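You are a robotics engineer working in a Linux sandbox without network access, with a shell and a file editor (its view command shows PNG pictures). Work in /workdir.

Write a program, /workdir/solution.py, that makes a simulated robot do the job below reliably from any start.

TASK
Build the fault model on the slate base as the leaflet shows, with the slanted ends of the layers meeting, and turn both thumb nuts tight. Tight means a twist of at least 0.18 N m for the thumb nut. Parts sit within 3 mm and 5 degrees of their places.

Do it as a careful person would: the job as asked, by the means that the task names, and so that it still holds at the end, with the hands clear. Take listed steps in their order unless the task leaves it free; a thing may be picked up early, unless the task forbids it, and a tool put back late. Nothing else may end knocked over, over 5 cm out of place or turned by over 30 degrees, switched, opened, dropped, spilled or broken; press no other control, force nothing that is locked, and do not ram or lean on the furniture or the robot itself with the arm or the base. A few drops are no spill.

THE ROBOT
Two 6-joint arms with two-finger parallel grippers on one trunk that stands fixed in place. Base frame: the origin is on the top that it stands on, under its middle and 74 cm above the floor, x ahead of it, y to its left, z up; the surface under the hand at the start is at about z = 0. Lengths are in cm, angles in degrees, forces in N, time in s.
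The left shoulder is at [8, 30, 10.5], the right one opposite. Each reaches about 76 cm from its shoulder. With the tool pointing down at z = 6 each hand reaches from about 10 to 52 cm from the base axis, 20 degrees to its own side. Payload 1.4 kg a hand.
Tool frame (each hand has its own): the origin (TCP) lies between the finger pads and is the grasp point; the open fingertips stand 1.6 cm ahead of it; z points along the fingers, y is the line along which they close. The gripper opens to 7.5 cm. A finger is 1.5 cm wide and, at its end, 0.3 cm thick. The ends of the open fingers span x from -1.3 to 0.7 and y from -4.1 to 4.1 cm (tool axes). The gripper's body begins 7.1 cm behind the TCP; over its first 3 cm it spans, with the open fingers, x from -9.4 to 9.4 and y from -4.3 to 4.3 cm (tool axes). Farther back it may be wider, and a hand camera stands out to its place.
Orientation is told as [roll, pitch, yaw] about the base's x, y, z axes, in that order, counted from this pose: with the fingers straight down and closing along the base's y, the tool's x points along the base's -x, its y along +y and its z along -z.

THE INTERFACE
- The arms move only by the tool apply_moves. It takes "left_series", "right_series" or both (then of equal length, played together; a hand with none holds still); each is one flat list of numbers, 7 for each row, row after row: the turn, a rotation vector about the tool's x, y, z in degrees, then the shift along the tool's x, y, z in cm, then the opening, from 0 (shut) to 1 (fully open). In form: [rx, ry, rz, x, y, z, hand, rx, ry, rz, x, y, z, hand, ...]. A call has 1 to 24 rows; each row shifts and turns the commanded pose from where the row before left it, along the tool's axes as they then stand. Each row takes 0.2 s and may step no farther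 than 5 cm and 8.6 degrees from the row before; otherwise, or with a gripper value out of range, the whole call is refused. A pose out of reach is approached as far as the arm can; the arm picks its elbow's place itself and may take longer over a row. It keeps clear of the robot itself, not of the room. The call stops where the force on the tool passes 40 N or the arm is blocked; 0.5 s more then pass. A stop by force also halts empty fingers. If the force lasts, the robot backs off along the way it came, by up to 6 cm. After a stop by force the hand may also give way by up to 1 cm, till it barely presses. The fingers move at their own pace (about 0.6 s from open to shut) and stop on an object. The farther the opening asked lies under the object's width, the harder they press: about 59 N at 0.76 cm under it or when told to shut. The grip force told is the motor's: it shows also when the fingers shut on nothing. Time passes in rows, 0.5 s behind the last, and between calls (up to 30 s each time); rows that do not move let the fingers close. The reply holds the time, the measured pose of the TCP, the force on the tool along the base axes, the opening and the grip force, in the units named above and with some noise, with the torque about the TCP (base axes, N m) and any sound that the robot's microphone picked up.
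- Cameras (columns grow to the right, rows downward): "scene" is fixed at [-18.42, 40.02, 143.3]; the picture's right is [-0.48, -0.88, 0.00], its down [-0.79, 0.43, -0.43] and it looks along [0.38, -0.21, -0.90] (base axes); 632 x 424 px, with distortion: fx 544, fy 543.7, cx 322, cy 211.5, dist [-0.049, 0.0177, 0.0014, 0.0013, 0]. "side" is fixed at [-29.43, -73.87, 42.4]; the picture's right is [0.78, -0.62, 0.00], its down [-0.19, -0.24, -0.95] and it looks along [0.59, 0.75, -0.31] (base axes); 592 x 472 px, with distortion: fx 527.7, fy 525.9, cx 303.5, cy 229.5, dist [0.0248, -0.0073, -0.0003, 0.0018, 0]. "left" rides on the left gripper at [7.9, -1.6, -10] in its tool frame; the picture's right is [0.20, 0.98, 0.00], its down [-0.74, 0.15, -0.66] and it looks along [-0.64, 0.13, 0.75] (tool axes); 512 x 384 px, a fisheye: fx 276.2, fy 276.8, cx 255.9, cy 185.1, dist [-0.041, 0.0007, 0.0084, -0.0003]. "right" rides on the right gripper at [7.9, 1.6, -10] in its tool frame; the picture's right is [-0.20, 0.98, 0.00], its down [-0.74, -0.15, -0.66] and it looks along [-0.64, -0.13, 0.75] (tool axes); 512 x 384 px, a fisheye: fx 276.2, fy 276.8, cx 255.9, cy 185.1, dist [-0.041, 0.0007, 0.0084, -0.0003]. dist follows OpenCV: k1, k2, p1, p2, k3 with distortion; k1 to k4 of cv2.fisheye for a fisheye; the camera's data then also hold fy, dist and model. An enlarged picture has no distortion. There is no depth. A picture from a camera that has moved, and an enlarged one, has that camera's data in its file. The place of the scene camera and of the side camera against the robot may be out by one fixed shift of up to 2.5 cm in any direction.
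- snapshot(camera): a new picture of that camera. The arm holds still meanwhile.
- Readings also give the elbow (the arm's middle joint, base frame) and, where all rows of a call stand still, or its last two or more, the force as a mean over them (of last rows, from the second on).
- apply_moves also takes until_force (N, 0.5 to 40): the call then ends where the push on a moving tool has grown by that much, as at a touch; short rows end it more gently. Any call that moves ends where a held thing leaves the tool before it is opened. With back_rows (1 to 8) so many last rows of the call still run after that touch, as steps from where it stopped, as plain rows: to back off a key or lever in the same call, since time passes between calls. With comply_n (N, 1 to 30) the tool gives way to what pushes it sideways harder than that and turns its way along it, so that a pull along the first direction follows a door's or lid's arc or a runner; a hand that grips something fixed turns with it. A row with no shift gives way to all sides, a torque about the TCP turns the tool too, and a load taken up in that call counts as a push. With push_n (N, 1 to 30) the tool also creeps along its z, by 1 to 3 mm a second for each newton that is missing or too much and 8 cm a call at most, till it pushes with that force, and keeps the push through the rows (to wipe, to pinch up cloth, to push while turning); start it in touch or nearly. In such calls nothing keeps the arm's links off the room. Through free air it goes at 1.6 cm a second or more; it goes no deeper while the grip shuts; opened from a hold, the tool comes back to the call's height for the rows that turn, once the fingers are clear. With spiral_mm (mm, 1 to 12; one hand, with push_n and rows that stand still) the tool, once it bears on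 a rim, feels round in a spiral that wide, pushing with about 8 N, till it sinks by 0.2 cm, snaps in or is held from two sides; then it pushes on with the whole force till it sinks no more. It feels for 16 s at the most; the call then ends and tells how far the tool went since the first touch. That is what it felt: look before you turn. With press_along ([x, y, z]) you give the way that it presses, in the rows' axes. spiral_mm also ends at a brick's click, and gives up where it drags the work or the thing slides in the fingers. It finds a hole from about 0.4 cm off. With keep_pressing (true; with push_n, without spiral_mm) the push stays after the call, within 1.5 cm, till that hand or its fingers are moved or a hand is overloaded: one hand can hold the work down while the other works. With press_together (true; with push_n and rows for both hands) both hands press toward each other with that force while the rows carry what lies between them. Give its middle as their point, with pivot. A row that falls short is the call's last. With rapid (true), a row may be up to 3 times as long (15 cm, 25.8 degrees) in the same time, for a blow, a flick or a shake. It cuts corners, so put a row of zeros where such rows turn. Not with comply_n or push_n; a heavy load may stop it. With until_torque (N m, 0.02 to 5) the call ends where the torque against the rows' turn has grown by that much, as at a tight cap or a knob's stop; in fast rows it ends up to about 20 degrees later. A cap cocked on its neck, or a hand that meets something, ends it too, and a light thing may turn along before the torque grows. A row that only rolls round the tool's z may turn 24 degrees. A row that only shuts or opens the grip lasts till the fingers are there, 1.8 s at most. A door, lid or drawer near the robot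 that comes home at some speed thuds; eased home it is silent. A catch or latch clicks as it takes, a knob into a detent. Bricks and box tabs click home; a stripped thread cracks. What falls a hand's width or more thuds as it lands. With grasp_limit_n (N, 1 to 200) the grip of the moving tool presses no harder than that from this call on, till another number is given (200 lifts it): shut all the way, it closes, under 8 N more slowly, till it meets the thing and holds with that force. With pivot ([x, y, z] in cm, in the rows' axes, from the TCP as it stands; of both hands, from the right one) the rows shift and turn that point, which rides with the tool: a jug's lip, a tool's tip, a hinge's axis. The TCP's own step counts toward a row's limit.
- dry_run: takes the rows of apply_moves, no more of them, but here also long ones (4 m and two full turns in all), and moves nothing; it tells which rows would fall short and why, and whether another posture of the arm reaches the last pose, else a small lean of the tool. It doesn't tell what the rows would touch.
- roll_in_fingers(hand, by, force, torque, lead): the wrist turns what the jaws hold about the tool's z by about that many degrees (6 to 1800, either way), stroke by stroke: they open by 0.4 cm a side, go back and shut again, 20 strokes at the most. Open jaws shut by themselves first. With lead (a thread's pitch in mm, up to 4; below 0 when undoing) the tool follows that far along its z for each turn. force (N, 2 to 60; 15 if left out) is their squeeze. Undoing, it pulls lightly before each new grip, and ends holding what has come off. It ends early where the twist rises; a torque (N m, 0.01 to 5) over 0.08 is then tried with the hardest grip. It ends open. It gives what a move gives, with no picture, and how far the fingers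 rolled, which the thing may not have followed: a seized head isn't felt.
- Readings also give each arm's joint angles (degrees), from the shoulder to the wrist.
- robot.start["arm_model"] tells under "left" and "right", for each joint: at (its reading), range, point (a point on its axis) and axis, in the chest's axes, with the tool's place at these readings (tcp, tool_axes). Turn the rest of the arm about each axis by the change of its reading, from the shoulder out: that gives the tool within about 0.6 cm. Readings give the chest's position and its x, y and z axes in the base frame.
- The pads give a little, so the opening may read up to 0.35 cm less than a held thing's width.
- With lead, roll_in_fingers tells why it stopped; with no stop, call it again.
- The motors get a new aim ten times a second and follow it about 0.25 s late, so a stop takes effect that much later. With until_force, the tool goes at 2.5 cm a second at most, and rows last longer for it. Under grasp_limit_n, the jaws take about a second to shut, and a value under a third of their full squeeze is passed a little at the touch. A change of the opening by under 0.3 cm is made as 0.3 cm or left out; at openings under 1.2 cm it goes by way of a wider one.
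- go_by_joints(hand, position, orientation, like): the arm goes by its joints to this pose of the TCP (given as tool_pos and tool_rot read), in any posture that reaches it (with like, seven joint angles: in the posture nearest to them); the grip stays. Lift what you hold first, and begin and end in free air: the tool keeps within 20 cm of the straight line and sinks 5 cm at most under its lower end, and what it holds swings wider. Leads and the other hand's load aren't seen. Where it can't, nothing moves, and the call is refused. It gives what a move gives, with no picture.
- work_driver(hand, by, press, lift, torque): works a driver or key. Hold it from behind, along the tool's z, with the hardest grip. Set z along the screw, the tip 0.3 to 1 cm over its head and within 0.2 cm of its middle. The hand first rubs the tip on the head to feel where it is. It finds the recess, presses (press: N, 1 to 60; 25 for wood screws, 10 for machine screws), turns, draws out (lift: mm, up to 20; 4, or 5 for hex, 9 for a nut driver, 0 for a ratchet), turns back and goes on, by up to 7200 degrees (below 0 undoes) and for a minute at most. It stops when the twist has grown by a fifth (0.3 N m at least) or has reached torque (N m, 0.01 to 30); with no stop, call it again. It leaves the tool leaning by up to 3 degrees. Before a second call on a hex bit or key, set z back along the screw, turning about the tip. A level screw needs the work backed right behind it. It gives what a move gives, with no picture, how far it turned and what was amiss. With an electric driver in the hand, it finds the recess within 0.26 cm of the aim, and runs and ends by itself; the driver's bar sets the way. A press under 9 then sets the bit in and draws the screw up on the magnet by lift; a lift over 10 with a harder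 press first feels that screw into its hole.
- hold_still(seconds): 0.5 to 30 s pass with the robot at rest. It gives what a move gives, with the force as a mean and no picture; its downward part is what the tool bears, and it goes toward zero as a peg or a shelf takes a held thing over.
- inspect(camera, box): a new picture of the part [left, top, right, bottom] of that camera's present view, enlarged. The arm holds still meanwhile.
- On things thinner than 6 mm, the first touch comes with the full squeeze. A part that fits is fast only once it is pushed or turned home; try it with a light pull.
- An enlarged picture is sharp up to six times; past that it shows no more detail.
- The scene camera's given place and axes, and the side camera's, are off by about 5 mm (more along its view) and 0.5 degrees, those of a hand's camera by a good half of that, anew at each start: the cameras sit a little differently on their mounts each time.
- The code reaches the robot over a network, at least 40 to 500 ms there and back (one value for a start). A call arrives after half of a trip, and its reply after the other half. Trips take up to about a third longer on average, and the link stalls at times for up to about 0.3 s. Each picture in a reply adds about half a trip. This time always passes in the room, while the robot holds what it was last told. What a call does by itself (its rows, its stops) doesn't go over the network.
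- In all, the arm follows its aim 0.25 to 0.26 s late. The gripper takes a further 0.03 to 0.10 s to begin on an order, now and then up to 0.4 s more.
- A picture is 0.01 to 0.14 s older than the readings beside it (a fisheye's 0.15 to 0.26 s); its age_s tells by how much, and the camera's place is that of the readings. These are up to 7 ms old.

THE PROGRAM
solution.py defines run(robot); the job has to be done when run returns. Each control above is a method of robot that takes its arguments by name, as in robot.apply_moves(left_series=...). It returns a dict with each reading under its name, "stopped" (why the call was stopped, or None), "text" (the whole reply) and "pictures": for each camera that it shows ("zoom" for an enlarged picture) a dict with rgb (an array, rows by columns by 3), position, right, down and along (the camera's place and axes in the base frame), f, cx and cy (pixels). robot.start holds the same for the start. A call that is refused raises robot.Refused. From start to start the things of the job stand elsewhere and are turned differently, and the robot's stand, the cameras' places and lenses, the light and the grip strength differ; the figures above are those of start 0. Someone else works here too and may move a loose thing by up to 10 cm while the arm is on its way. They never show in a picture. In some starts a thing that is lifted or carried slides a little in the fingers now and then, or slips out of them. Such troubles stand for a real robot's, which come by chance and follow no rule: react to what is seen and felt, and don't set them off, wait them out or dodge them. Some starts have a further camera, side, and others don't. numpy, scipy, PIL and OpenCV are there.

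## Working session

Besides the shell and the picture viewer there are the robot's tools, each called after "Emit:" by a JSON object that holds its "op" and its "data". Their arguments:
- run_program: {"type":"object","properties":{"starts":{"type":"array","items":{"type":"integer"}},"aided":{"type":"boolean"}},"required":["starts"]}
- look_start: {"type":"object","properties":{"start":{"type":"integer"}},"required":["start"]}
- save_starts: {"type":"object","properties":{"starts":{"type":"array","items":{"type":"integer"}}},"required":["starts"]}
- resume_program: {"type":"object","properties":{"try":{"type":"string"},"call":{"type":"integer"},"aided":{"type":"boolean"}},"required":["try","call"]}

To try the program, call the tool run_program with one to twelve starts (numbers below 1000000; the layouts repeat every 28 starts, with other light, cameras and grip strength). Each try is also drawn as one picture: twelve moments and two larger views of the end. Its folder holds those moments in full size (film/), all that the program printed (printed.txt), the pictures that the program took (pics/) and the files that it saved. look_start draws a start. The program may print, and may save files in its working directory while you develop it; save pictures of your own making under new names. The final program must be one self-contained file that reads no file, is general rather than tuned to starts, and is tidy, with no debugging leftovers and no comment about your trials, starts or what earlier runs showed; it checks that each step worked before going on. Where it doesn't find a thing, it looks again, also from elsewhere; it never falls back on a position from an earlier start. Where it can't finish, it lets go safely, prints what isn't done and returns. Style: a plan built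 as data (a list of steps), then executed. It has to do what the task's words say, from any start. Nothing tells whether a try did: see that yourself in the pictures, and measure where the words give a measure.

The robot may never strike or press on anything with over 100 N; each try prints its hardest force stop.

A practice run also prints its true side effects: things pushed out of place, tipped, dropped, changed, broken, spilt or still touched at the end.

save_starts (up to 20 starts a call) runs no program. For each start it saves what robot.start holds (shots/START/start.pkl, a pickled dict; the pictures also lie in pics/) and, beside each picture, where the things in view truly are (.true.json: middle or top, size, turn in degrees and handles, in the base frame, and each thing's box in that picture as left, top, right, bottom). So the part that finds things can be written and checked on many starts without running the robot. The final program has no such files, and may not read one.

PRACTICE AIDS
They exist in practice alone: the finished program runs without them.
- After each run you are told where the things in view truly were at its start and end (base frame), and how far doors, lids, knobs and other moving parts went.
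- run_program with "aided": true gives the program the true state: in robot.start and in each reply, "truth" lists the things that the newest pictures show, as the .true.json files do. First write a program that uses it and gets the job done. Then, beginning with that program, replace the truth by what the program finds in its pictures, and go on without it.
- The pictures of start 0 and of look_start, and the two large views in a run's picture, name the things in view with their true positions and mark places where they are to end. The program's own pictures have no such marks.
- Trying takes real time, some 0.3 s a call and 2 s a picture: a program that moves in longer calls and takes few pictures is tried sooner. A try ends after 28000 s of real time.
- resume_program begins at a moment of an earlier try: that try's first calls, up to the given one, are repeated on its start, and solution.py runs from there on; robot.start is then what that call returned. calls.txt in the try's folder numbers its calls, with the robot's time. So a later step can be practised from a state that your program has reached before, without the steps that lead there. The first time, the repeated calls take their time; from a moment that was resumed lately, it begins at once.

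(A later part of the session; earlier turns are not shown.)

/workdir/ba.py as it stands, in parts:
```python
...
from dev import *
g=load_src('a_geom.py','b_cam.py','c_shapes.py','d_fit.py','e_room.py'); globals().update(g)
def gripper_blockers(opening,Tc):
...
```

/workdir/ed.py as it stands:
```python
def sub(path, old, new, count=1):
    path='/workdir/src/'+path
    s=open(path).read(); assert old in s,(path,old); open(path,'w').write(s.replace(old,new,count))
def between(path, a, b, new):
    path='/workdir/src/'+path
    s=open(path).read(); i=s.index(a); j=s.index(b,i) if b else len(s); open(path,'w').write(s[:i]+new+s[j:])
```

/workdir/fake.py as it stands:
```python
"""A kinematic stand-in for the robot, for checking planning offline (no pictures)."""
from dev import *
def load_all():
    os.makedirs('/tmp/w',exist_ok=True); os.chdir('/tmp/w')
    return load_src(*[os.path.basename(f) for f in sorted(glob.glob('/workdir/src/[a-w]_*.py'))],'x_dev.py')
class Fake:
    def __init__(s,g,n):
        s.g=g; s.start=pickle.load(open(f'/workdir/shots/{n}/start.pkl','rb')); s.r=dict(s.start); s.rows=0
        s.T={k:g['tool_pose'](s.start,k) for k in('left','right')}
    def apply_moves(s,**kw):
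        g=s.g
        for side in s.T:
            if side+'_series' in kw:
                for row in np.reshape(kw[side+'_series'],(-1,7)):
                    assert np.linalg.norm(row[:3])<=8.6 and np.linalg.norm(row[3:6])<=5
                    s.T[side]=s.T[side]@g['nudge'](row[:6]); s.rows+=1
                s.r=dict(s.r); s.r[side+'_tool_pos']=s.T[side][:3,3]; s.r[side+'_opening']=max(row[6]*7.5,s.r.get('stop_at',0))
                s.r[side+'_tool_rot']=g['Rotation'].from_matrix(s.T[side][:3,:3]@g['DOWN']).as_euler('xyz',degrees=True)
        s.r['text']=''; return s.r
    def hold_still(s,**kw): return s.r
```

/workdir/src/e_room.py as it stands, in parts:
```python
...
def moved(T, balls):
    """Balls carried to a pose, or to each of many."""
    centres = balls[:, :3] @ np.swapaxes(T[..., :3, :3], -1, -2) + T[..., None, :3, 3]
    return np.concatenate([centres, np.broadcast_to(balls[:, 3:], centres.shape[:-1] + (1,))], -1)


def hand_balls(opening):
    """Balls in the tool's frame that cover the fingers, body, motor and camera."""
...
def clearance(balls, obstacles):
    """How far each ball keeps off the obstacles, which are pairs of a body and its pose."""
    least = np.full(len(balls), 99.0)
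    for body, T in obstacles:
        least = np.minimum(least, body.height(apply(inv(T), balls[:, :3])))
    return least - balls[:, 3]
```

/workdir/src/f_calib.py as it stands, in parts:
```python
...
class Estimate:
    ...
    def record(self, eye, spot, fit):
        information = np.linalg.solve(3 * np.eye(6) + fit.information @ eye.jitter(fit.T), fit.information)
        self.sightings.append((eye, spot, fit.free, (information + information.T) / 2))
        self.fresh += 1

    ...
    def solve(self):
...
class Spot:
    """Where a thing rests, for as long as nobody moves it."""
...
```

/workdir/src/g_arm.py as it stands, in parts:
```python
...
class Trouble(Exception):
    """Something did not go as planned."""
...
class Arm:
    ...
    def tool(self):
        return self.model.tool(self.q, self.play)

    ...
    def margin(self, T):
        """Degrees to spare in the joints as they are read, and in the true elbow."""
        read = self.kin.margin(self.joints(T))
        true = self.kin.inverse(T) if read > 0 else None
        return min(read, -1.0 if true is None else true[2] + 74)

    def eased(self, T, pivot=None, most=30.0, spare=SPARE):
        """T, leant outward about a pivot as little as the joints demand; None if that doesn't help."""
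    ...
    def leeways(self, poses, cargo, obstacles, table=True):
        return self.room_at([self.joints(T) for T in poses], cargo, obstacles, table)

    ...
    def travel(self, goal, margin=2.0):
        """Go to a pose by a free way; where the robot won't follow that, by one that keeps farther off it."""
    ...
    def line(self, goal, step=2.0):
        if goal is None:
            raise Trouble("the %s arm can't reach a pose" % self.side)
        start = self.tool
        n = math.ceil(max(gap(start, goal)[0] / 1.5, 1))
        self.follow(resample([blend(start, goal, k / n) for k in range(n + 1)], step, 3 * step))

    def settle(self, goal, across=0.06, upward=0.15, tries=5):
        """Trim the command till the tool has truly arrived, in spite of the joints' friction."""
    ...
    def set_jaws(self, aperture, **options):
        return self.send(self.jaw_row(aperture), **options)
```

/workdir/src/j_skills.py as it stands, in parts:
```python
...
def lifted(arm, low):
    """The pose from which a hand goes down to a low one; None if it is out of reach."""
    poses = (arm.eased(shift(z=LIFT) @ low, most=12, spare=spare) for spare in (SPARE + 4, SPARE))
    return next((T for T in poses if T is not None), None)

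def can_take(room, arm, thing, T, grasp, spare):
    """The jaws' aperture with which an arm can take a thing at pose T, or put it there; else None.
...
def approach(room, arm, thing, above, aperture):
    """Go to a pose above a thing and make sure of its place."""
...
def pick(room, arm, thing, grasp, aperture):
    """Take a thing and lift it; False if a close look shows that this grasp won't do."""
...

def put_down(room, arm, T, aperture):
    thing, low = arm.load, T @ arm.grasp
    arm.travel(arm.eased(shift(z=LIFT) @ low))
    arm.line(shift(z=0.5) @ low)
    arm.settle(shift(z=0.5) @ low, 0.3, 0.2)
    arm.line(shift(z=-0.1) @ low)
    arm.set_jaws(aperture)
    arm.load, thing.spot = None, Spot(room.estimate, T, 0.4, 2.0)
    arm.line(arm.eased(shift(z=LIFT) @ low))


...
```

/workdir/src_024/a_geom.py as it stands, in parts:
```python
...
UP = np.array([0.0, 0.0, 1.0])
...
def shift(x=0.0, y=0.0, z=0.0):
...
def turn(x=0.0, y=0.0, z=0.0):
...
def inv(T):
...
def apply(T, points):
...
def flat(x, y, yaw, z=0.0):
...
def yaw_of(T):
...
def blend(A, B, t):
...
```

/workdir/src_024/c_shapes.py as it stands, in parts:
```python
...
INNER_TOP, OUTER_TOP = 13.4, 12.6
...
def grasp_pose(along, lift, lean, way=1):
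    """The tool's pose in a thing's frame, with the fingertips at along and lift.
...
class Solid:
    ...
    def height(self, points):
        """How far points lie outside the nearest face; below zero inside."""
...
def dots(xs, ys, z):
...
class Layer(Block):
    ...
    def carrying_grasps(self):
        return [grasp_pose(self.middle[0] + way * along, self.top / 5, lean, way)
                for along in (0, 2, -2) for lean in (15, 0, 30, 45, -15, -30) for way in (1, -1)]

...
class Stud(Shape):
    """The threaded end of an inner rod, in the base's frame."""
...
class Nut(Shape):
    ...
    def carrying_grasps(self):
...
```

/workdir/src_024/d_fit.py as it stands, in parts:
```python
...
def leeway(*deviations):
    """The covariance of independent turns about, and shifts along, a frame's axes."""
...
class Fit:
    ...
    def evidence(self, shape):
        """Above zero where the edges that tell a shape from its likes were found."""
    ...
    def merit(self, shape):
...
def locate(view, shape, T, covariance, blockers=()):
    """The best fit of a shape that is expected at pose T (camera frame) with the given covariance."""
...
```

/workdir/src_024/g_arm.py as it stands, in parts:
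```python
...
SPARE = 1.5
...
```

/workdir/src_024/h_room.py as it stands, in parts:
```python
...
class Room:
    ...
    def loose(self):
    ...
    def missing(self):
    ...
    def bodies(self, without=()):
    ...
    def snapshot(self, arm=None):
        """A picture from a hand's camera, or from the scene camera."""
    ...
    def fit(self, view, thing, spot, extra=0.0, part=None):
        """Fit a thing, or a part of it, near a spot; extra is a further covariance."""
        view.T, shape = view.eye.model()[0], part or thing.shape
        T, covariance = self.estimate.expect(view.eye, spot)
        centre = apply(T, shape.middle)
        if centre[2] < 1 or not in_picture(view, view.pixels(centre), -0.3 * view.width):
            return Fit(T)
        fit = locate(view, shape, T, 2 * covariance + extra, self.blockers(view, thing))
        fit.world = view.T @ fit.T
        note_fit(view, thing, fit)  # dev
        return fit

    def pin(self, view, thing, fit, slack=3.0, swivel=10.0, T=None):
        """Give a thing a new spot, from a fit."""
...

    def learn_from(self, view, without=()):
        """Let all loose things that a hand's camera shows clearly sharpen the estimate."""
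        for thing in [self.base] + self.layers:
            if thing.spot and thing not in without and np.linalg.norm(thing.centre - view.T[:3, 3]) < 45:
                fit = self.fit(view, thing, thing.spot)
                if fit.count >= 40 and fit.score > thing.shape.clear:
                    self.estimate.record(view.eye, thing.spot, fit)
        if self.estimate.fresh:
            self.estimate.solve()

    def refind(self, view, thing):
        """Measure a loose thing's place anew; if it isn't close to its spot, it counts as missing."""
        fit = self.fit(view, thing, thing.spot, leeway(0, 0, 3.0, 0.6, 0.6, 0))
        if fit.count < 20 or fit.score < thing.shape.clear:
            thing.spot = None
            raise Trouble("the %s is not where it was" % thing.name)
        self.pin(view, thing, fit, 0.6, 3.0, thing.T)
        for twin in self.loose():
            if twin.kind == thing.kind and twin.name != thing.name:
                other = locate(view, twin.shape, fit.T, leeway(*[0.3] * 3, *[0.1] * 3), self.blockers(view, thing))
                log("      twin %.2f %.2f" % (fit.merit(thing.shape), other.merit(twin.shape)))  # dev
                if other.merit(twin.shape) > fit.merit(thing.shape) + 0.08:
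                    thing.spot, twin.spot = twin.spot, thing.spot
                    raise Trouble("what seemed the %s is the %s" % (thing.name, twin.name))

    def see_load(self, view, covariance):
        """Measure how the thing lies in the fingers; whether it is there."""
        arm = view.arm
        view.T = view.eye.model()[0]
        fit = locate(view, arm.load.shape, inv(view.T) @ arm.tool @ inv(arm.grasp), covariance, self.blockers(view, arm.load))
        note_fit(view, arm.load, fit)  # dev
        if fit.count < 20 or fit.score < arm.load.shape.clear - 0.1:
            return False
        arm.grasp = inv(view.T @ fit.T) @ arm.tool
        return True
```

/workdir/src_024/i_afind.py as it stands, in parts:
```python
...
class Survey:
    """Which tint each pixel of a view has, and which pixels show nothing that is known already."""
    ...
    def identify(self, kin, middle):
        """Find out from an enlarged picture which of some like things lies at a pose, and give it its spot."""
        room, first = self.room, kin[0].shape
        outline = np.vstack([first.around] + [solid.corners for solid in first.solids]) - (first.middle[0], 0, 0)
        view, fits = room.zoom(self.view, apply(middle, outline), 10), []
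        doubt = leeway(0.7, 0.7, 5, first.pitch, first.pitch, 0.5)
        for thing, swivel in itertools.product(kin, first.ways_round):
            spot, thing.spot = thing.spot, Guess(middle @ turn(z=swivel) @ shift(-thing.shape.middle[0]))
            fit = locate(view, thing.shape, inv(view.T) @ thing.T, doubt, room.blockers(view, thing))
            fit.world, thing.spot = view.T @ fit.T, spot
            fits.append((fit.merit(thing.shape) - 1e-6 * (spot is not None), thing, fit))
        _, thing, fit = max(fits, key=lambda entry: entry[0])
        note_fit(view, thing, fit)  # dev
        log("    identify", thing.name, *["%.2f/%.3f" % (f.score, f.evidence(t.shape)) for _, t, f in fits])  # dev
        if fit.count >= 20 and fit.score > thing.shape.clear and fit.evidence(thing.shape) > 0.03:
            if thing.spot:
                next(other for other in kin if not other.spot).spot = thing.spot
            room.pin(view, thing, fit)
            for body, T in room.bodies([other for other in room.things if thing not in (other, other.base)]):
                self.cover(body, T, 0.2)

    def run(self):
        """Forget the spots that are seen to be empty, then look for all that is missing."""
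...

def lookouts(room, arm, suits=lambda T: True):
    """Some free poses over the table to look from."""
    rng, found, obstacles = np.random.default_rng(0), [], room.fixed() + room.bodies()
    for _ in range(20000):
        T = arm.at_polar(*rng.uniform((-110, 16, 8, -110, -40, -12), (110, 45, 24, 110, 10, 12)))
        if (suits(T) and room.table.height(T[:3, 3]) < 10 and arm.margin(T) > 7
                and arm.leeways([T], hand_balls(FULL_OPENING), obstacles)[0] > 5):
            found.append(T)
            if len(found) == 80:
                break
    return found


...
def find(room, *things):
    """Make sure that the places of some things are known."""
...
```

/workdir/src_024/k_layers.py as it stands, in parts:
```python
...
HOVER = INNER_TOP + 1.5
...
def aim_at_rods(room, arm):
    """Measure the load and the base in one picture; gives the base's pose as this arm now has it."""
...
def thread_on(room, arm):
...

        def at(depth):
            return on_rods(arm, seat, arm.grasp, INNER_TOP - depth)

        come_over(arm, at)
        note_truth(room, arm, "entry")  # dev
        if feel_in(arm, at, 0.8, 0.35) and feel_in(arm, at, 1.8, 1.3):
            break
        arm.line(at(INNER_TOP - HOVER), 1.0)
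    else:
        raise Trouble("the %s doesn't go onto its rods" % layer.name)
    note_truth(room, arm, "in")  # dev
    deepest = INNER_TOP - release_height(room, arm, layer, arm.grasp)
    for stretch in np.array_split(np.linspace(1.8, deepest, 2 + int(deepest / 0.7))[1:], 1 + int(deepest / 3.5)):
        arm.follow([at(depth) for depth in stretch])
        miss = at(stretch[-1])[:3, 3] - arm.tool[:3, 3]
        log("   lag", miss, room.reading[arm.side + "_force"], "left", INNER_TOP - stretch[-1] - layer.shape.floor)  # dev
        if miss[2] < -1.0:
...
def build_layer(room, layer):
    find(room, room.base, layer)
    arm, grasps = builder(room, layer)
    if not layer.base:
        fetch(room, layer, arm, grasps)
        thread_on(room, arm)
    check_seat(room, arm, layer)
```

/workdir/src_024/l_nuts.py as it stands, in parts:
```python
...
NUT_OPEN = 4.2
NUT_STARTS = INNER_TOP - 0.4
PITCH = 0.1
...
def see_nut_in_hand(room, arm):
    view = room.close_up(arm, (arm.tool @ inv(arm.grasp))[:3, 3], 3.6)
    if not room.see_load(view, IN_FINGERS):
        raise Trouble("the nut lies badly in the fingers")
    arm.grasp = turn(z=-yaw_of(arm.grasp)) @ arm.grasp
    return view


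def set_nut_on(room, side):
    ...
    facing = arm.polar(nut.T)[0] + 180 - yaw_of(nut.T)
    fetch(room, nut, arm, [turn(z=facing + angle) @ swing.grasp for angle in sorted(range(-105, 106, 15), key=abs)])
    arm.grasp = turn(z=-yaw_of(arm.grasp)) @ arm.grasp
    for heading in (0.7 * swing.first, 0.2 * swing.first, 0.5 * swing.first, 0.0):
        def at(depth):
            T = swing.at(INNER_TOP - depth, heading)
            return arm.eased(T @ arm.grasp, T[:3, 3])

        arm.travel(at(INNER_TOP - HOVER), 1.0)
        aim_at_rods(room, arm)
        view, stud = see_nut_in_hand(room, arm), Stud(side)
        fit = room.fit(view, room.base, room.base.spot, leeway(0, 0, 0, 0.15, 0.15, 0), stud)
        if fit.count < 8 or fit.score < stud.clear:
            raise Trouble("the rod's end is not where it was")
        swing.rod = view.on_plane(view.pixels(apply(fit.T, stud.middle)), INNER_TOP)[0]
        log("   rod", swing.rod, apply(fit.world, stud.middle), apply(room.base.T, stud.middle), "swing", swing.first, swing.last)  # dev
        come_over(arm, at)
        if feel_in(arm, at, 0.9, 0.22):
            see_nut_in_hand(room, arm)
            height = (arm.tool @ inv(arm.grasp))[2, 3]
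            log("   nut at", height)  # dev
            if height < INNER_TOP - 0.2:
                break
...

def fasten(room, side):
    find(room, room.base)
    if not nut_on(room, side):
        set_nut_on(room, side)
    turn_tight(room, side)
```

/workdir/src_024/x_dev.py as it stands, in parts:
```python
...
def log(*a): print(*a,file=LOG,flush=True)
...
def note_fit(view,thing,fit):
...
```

```bash
cd /workdir && python3 - <<'E'
import sys; sys.path.insert(0,'/workdir')
from ed import *
between('j_skills.py','def put_down(',None,'''def space_round(room, thing, T):
    return clearance(moved(T, thing.shape.balls), room.fixtures + room.bodies([thing])).min()


def put_down(room, arm, T, aperture):
    thing, low = arm.load, T @ arm.grasp
    arm.travel(lifted(arm, low))
    glance(room, arm)
    if space_round(room, thing, T) < 0.4 or not can_take(room, arm, thing, T, arm.grasp, -1.0):
        raise Trouble("the place for the %s is no longer free" % thing.name)
    arm.line(shift(z=0.5) @ low)
    arm.settle(shift(z=0.5) @ low, 0.3, 0.2)
    arm.line(shift(z=-0.1) @ low)
    if arm.tool[2, 3] > low[2, 3] + 0.5:
        raise Trouble("something lies under the %s" % thing.name)
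    arm.set_jaws(aperture)
    arm.load, thing.spot = None, Spot(room.estimate, T, 0.4, 2.0)
    arm.line(lifted(arm, low))


def holds(room, thing, grasps, T, spare, arms=None):
    """The ways (arm, grasp, aperture) to hold a thing at pose T, in the order of the grasps."""
    for grasp, arm in itertools.product(grasps, arms or room.arms):
        aperture = can_take(room, arm, thing, T, grasp, spare)
        if aperture:
            yield arm, grasp, aperture


def resting_places(room, thing, now, ways, spare):
    """Free poses on the table for a thing, those on its way to the base first, each with a way to put it there."""
    start, goal = apply(now, thing.shape.middle), room.base.centre
    grid = dots(np.arange(12, 50, 3.0), np.arange(-60, 61, 3.0), 0)
    grid = grid[room.table.height(grid) < -4]
    space = clearance(np.c_[grid + UP, np.zeros(len(grid))], room.fixtures + room.bodies([thing]))
    cost = np.linalg.norm(grid - start, axis=1) + np.linalg.norm(grid - goal, axis=1) - 5 * np.minimum(space, 8)
    for k in np.argsort(cost):
        for swivel in (0, 25, -25, 50, -50, 75, -75, 100, -100, 130, -130, 160, -160) if space[k] > 4 else ():
            T = flat(*grid[k, :2], yaw_of(now) + swivel) @ shift(-thing.shape.middle[0])
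            near = [way for way in ways if way[0].margin(T @ way[1]) > SPARE + spare]
            if near and space_round(room, thing, T) > 1.5:
                yield T, (way for arm, grasp, _ in near for way in holds(room, thing, [grasp], T, spare, [arm]))


def set_down(room, arm):
    """Put whatever a hand holds on a free place on the table."""
    for spare in (6.0, 2.0):
        for T, ways in resting_places(room, arm.load, arm.tool @ inv(arm.grasp), [(arm, arm.grasp, None)], spare):
            for _, _, aperture in ways:
                return put_down(room, arm, T, aperture)
    raise Trouble("there is no place to put the %s down" % arm.load.name)


def bring(room, thing, arm, grasps, spare):
    """Put a thing down where an arm can take it with one of some grasps, or nearer to that; whether a hand could."""
    carrying = thing.shape.carrying_grasps()
    ways = list(itertools.islice(holds(room, thing, carrying, thing.T, spare), 12))

    def final(T, room_to_spare):
        return any(holds(room, thing, grasps[:3], T, room_to_spare, [arm]))

    def halfway(T, room_to_spare):
        return abs(T[1, 3]) < 15 and T[0, 3] < 35 and any(holds(room, thing, carrying[:4], T, room_to_spare, [arm]))

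    for suits, there in ((final, 8.0), (final, 5.0), (halfway, 5.0), (halfway, 3.0)) if ways else ():
        for T, carriers in resting_places(room, thing, thing.T, ways, there - 1):
            for carrier, grasp, aperture in carriers if suits(T, there) else ():
                log("  bring", thing.name, carrier.side, suits.__name__, spare, there, thing.centre, round(yaw_of(thing.T)), "->", T[:2, 3], round(yaw_of(T)))  # dev
                if pick(room, carrier, thing, grasp, can_take(room, carrier, thing, thing.T, grasp, spare)):
                    put_down(room, carrier, T, aperture)
                return True
    return False


def shove(room, thing):
    """Slide a thing with the sides of the fingers to where a hand can take it; whether there was a way to."""
    others, shape = room.fixtures + room.bodies([thing]), thing.shape
    for distance, heading in itertools.product((6, 4, 9), (90, -90, 0, 180)):
        frame = thing.T @ shift(shape.middle[0]) @ turn(z=heading)
        slide = shift(*frame[:3, 0] * distance)
        if (min(space_round(room, thing, blend(thing.T, slide @ thing.T, t)) for t in (0.5, 1)) < 0.3
                or not any(holds(room, thing, shape.carrying_grasps(), slide @ thing.T, 3.0))):
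            continue
        aperture = 5.0 if heading % 180 and shape.has_ends else shape.width / 2.5
        for arm, lean, way in itertools.product(room.arms, (0, 20, 35, 45, -20), (1, -1)):
            for behind in np.arange(2, 12, 0.5):
                start = frame @ grasp_pose(-behind, 0.35, lean, way)
                if clearance(moved(start, hand_balls(aperture)), [(shape.solid, thing.T)]).min() > 0.8:
                    break
            path = [lifted(arm, start), start, shift(*frame[:3, 0] * 0.8) @ slide @ start, lifted(arm, slide @ start)]
            if (all(T is not None and arm.margin(T) >= SPARE + 2 for T in path)
                    and arm.leeways(path, hand_balls(aperture), others, False).min() > 0.5):
                log("  shove", thing.name, arm.side, distance, heading, lean, way, behind)  # dev
                approach(room, arm, thing, path[0], aperture)
                correction = thing.T @ shift(shape.middle[0]) @ turn(z=heading) @ inv(frame)
                for T in path[1:]:
                    arm.line(arm.eased(correction @ T), 1.5)
                thing.spot = Spot(room.estimate, slide @ thing.T, 1.0, 6.0)
                return True
    return False


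def fetch(room, thing, arm, grasps):
    """Get a thing into a hand with one of some grasps, moving it first where that is needed."""
    for _ in range(6):
        for spare in (4.0, 2.0, 0.0):
            way = next(holds(room, thing, grasps, thing.T, spare, [arm]), None)
            if way and pick(room, arm, thing, *way[1:]):
                return
            if way or bring(room, thing, arm, grasps, spare) or (spare == 2.0 and shove(room, thing)):
                break
        else:
            raise Trouble("the %s is out of reach" % thing.name)
    raise Trouble("the %s can't be taken the right way" % thing.name)
''')
sub('c_shapes.py','''for along in (0, 2, -2) for lean in (15, 0, 30, 45, -15, -30) for way in (1, -1)]''','''for along in (0, 2, -2, 3.5, -3.5) for lean in (15, 0, 30, 45, -10, -20, -30) for way in (1, -1)]''')
# --- room
between('h_room.py','    def learn_from(','    def see_load(','''    def learn_from(self, view, without=()):
        """Let the loose things that a hand's camera shows sharpen the estimate; forget those that aren't there."""
        for thing in [self.base] + self.layers:
            if thing.spot and thing not in without and np.linalg.norm(thing.centre - view.T[:3, 3]) < 45:
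                fit = self.fit(view, thing, thing.spot)
                if fit.count >= 40 and fit.score > thing.shape.clear:
                    self.estimate.record(view.eye, thing.spot, fit)
                elif fit.count >= 60 and fit.score < 0.4 and thing is not self.base:
                    log("    moved", thing.name)  # dev
                    thing.spot = None
        if self.estimate.fresh:
            self.estimate.solve()

    def refind(self, view, thing):
        """Measure a loose thing's place anew; False if it isn't close to its spot, or its twin lies there."""
        fit = self.fit(view, thing, thing.spot, leeway(0, 0, 3.0, 0.6, 0.6, 0))
        if fit.count < 20 or fit.score < thing.shape.clear:
            thing.spot = None
            return False
        self.pin(view, thing, fit, 0.6, 3.0, thing.T)
        for twin in self.loose():
            if twin.kind == thing.kind and twin.name != thing.name:
                other = locate(view, twin.shape, fit.T, leeway(*[0.3] * 3, *[0.1] * 3), self.blockers(view, thing))
                log("      twin %.2f %.2f" % (fit.merit(thing.shape), other.merit(twin.shape)))  # dev
                if other.merit(twin.shape) > fit.merit(thing.shape) + 0.08:
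                    thing.spot, twin.spot = twin.spot, thing.spot
                    return False
        return True

''')
# --- find
between('i_afind.py','        for thing, swivel in itertools.product(kin','        note_fit(view, thing, fit)','''        for thing in kin:
            tries, blockers = [], room.blockers(view, thing)
            for swivel in first.ways_round:
                T = middle @ turn(z=swivel) @ shift(-thing.shape.middle[0])
                tries.append(locate(view, thing.shape, inv(view.T) @ T, doubt, blockers))
            fit = max(tries, key=lambda fit: fit.score + fit.evidence(thing.shape) / 2)
            fit.world = view.T @ fit.T
            fits.append((fit.merit(thing.shape) - 1e-6 * thing.placed, thing, fit))
        _, thing, fit = max(fits, key=lambda entry: entry[0])
''')
sub('i_afind.py','''def lookouts(''','''def glance(room, arm=None):
    """See, without moving, whether things still lie where they did, and where they are if not."""
    views = [room.snapshot(each) for each in dict.fromkeys([arm, None])]
    if arm:
        room.learn_from(views[0])
    Survey(room, views[-1]).run()
    if arm and room.missing():
        Survey(room, views[0]).run()


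def lookouts(''')
sub('k_layers.py','''    find(room, room.base, layer)
''','''    glance(room)
    find(room, room.base, layer)
''')
# --- nuts
between('l_nuts.py','        arm.travel(at(INNER_TOP - HOVER), 1.0)','        swing.rod = view.on_plane','''        arm.travel(at(-NUT_HOVER), 1.0)
        aim_at_rods(room, arm)
        view, stud = see_nut_in_hand(room, arm), Stud(side)
        fit = room.fit(view, room.base, room.base.spot, leeway(0, 0, 0, 0.15, 0.15, 0), stud)
        if fit.count < 16 or fit.score < stud.clear:
            continue
''')
sub('l_nuts.py','''        arm.line(at(INNER_TOP - HOVER), 1.0)
    else:''','''        arm.line(at(-NUT_HOVER), 1.0)
    else:''')
sub('l_nuts.py','''NUT_STARTS =''','''NUT_HOVER = 2.5
NUT_STARTS =''')
sub('l_nuts.py','''(arm.tool @ inv(arm.grasp))[:3, 3], 3.6)''','''(arm.tool @ inv(arm.grasp))[:3, 3] - 0.7 * UP, 3.8)''')
sub('l_nuts.py','''def fasten(room, side):
''','''def fasten(room, side):
    glance(room)
''')
E
grep -n "Guess" src/[a-w]*.py; sed -n '/== put the left pink layer on its rods 1/,/== put the left red/p' runs/024_start90/log.txt | cut -c1-120
```

```text
src/f_calib.py:85:class Guess:
src/l_nuts.py:91:    fit = room.fit(view, nut, Guess(swing.at(nut.seat[2, 3], 0)), leeway(0.3, 0.3, 1, 0.3, 0.3, 0.3))
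== put the left pink layer on its rods 1 143.3 real 196
PRINT The left pink layer has left the fingers.
   missing []
      fit 34 left slate base 0.6 271
   base local [-0.04 -0.05 -0.15 -0.03 -0.05  0.08]
      fit 34 left left pink layer 0.5 56
   seat [-0.86 -0.96 -0.83 -0.01  0.26 -0.34] 0.5 56
saved room07.pkl t 164.7
== put the left red layer on its rods 0 164.7 real 211
```

```bash
cd /workdir && ls && wc -l src/*.py && chmod +x *.sh; cat build.sh; cat t_room.py; cat plan_test.py
```

```text
ba.py
build.sh
col.py
dev.py
ed.py
fake.py
guard.pkl
log.txt
mont.py
pics
plan_test.py
runs
shots
solution.py
src
src_024
start0
stats.py
summ.sh
t_cal.py
t_find.py
t_guard.py
t_guard2.py
t_room.py
tab.py
tl.py
   155 src/a_geom.py
    60 src/b_cam.py
   248 src/c_shapes.py
   178 src/d_fit.py
    85 src/e_room.py
   194 src/f_calib.py
   283 src/g_arm.py
   166 src/h_room.py
   196 src/i_afind.py
    62 src/i_calibrate.py
   177 src/j_skills.py
   146 src/k_layers.py
   160 src/l_nuts.py
    91 src/m_plan.py
    40 src/x_base.py
    27 src/x_col.py
    80 src/x_dev.py
    31 src/x_exp1.py
    32 src/x_exp10.py
    28 src/x_exp2.py
    38 src/x_exp3.py
    52 src/x_exp4.py
    21 src/x_exp5.py
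    25 src/x_exp6.py
    45 src/x_exp7.py
    27 src/x_exp8.py
    15 src/x_exp9.py
  2662 total
#!/bin/bash
# usage: build.sh files...   (a_.. to h_.. are always included)
cd /workdir/src; python3 - "$@" <<'Q'
import sys,glob
fs=sorted(glob.glob('[a-w]_*.py'))+sys.argv[1:]
open('/workdir/solution.py','w').write('\n\n'.join(open(f).read().rstrip('\n')+'\n' for f in fs))
Q
import sys,time,collections; sys.path.insert(0,'/workdir')
from fake import *
g=load_all(); globals().update(g); from builtins import print
def get(run,n):
    s=int(run.split('start')[1]); room=load_room(Fake(g,s%28),'/workdir/runs/%s/room%02d.pkl'%(run,n))
    room.robot.r=dict(room.reading); room.robot.T={a.side:a.command for a in room.arms}
    return room
import sys,time; sys.path.insert(0,'/workdir')
from fake import *
g=load_all(); globals().update(g); from builtins import print
def patch(room):
    room.snapshot=lambda arm=None:None
    room.refind=lambda *a:True; room.learn_from=lambda *a:None; room.see_load=lambda *a:True
    g['aim_at_rods']=lambda room,arm:room.base.T
    g['check_seat']=lambda *a:None
    op=g['_pick']=g.get('_pick',g['pick'])
    def pk(room,arm,thing,*a):
        room.robot.r['stop_at']=thing.shape.width; room.picks+=1; op(room,arm,thing,*a)
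    g['pick']=pk; room.picks=0
class Done(Exception): pass
def done(*a): raise Done()
def make(n):
    room=Room(Fake(g,n)); T=truth(n)
    from_truth(room,[t for t in T if t['name']!='thumb nut' or (abs(t['centre'][1])<75 and 0<t['centre'][0]<70 and t['centre'][2]<1)]); patch(room)
    if not room.leaflet.spot: room.leaflet.spot=Spot(room.estimate,flat(64.7,15.9,-98.5) if n==5 else flat(63,room.base.centre[1],-90),1,1)
    room.mark_table(); return room
if __name__=='__main__':
  for n in [int(a) for a in sys.argv[1:]] or range(28):
    room=make(n); t0=time.time()
    for arm in room.arms: draw_back(room,arm)
    for arm in room.arms: park(arm)
    log('=== start',n); msg=[]
    for l in room.layers:
        if not l.spot: l.base,l.seat=room.base,l.shape.seat; msg.append('missing'); continue
        try: build_layer(room,l)
        except Exception as e:
            msg.append(str(e)+(str(l.centre) if l.spot else '')); log(traceback.format_exc()); l.spot=None; l.base,l.seat=room.base,l.shape.seat
            for a in room.arms: a.load=None
    g['see_nut_in_hand']=done
    for side in (-1,1):
        if not any(nut.spot for nut in room.nuts): msg.append('no nut'); continue
        try: set_nut_on(room,side)
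        except Done:
            for a in room.arms:
                if a.load: a.load.base,a.load.seat=room.base,shift(side*INNER_ROD,0,MODEL_TOP); a.load=None
        except Exception as e: msg.append('NUT '+str(e)); log(traceback.format_exc()); break
    print(n,room.picks,round(time.time()-t0,1),room.robot.rows,msg,flush=True)
```

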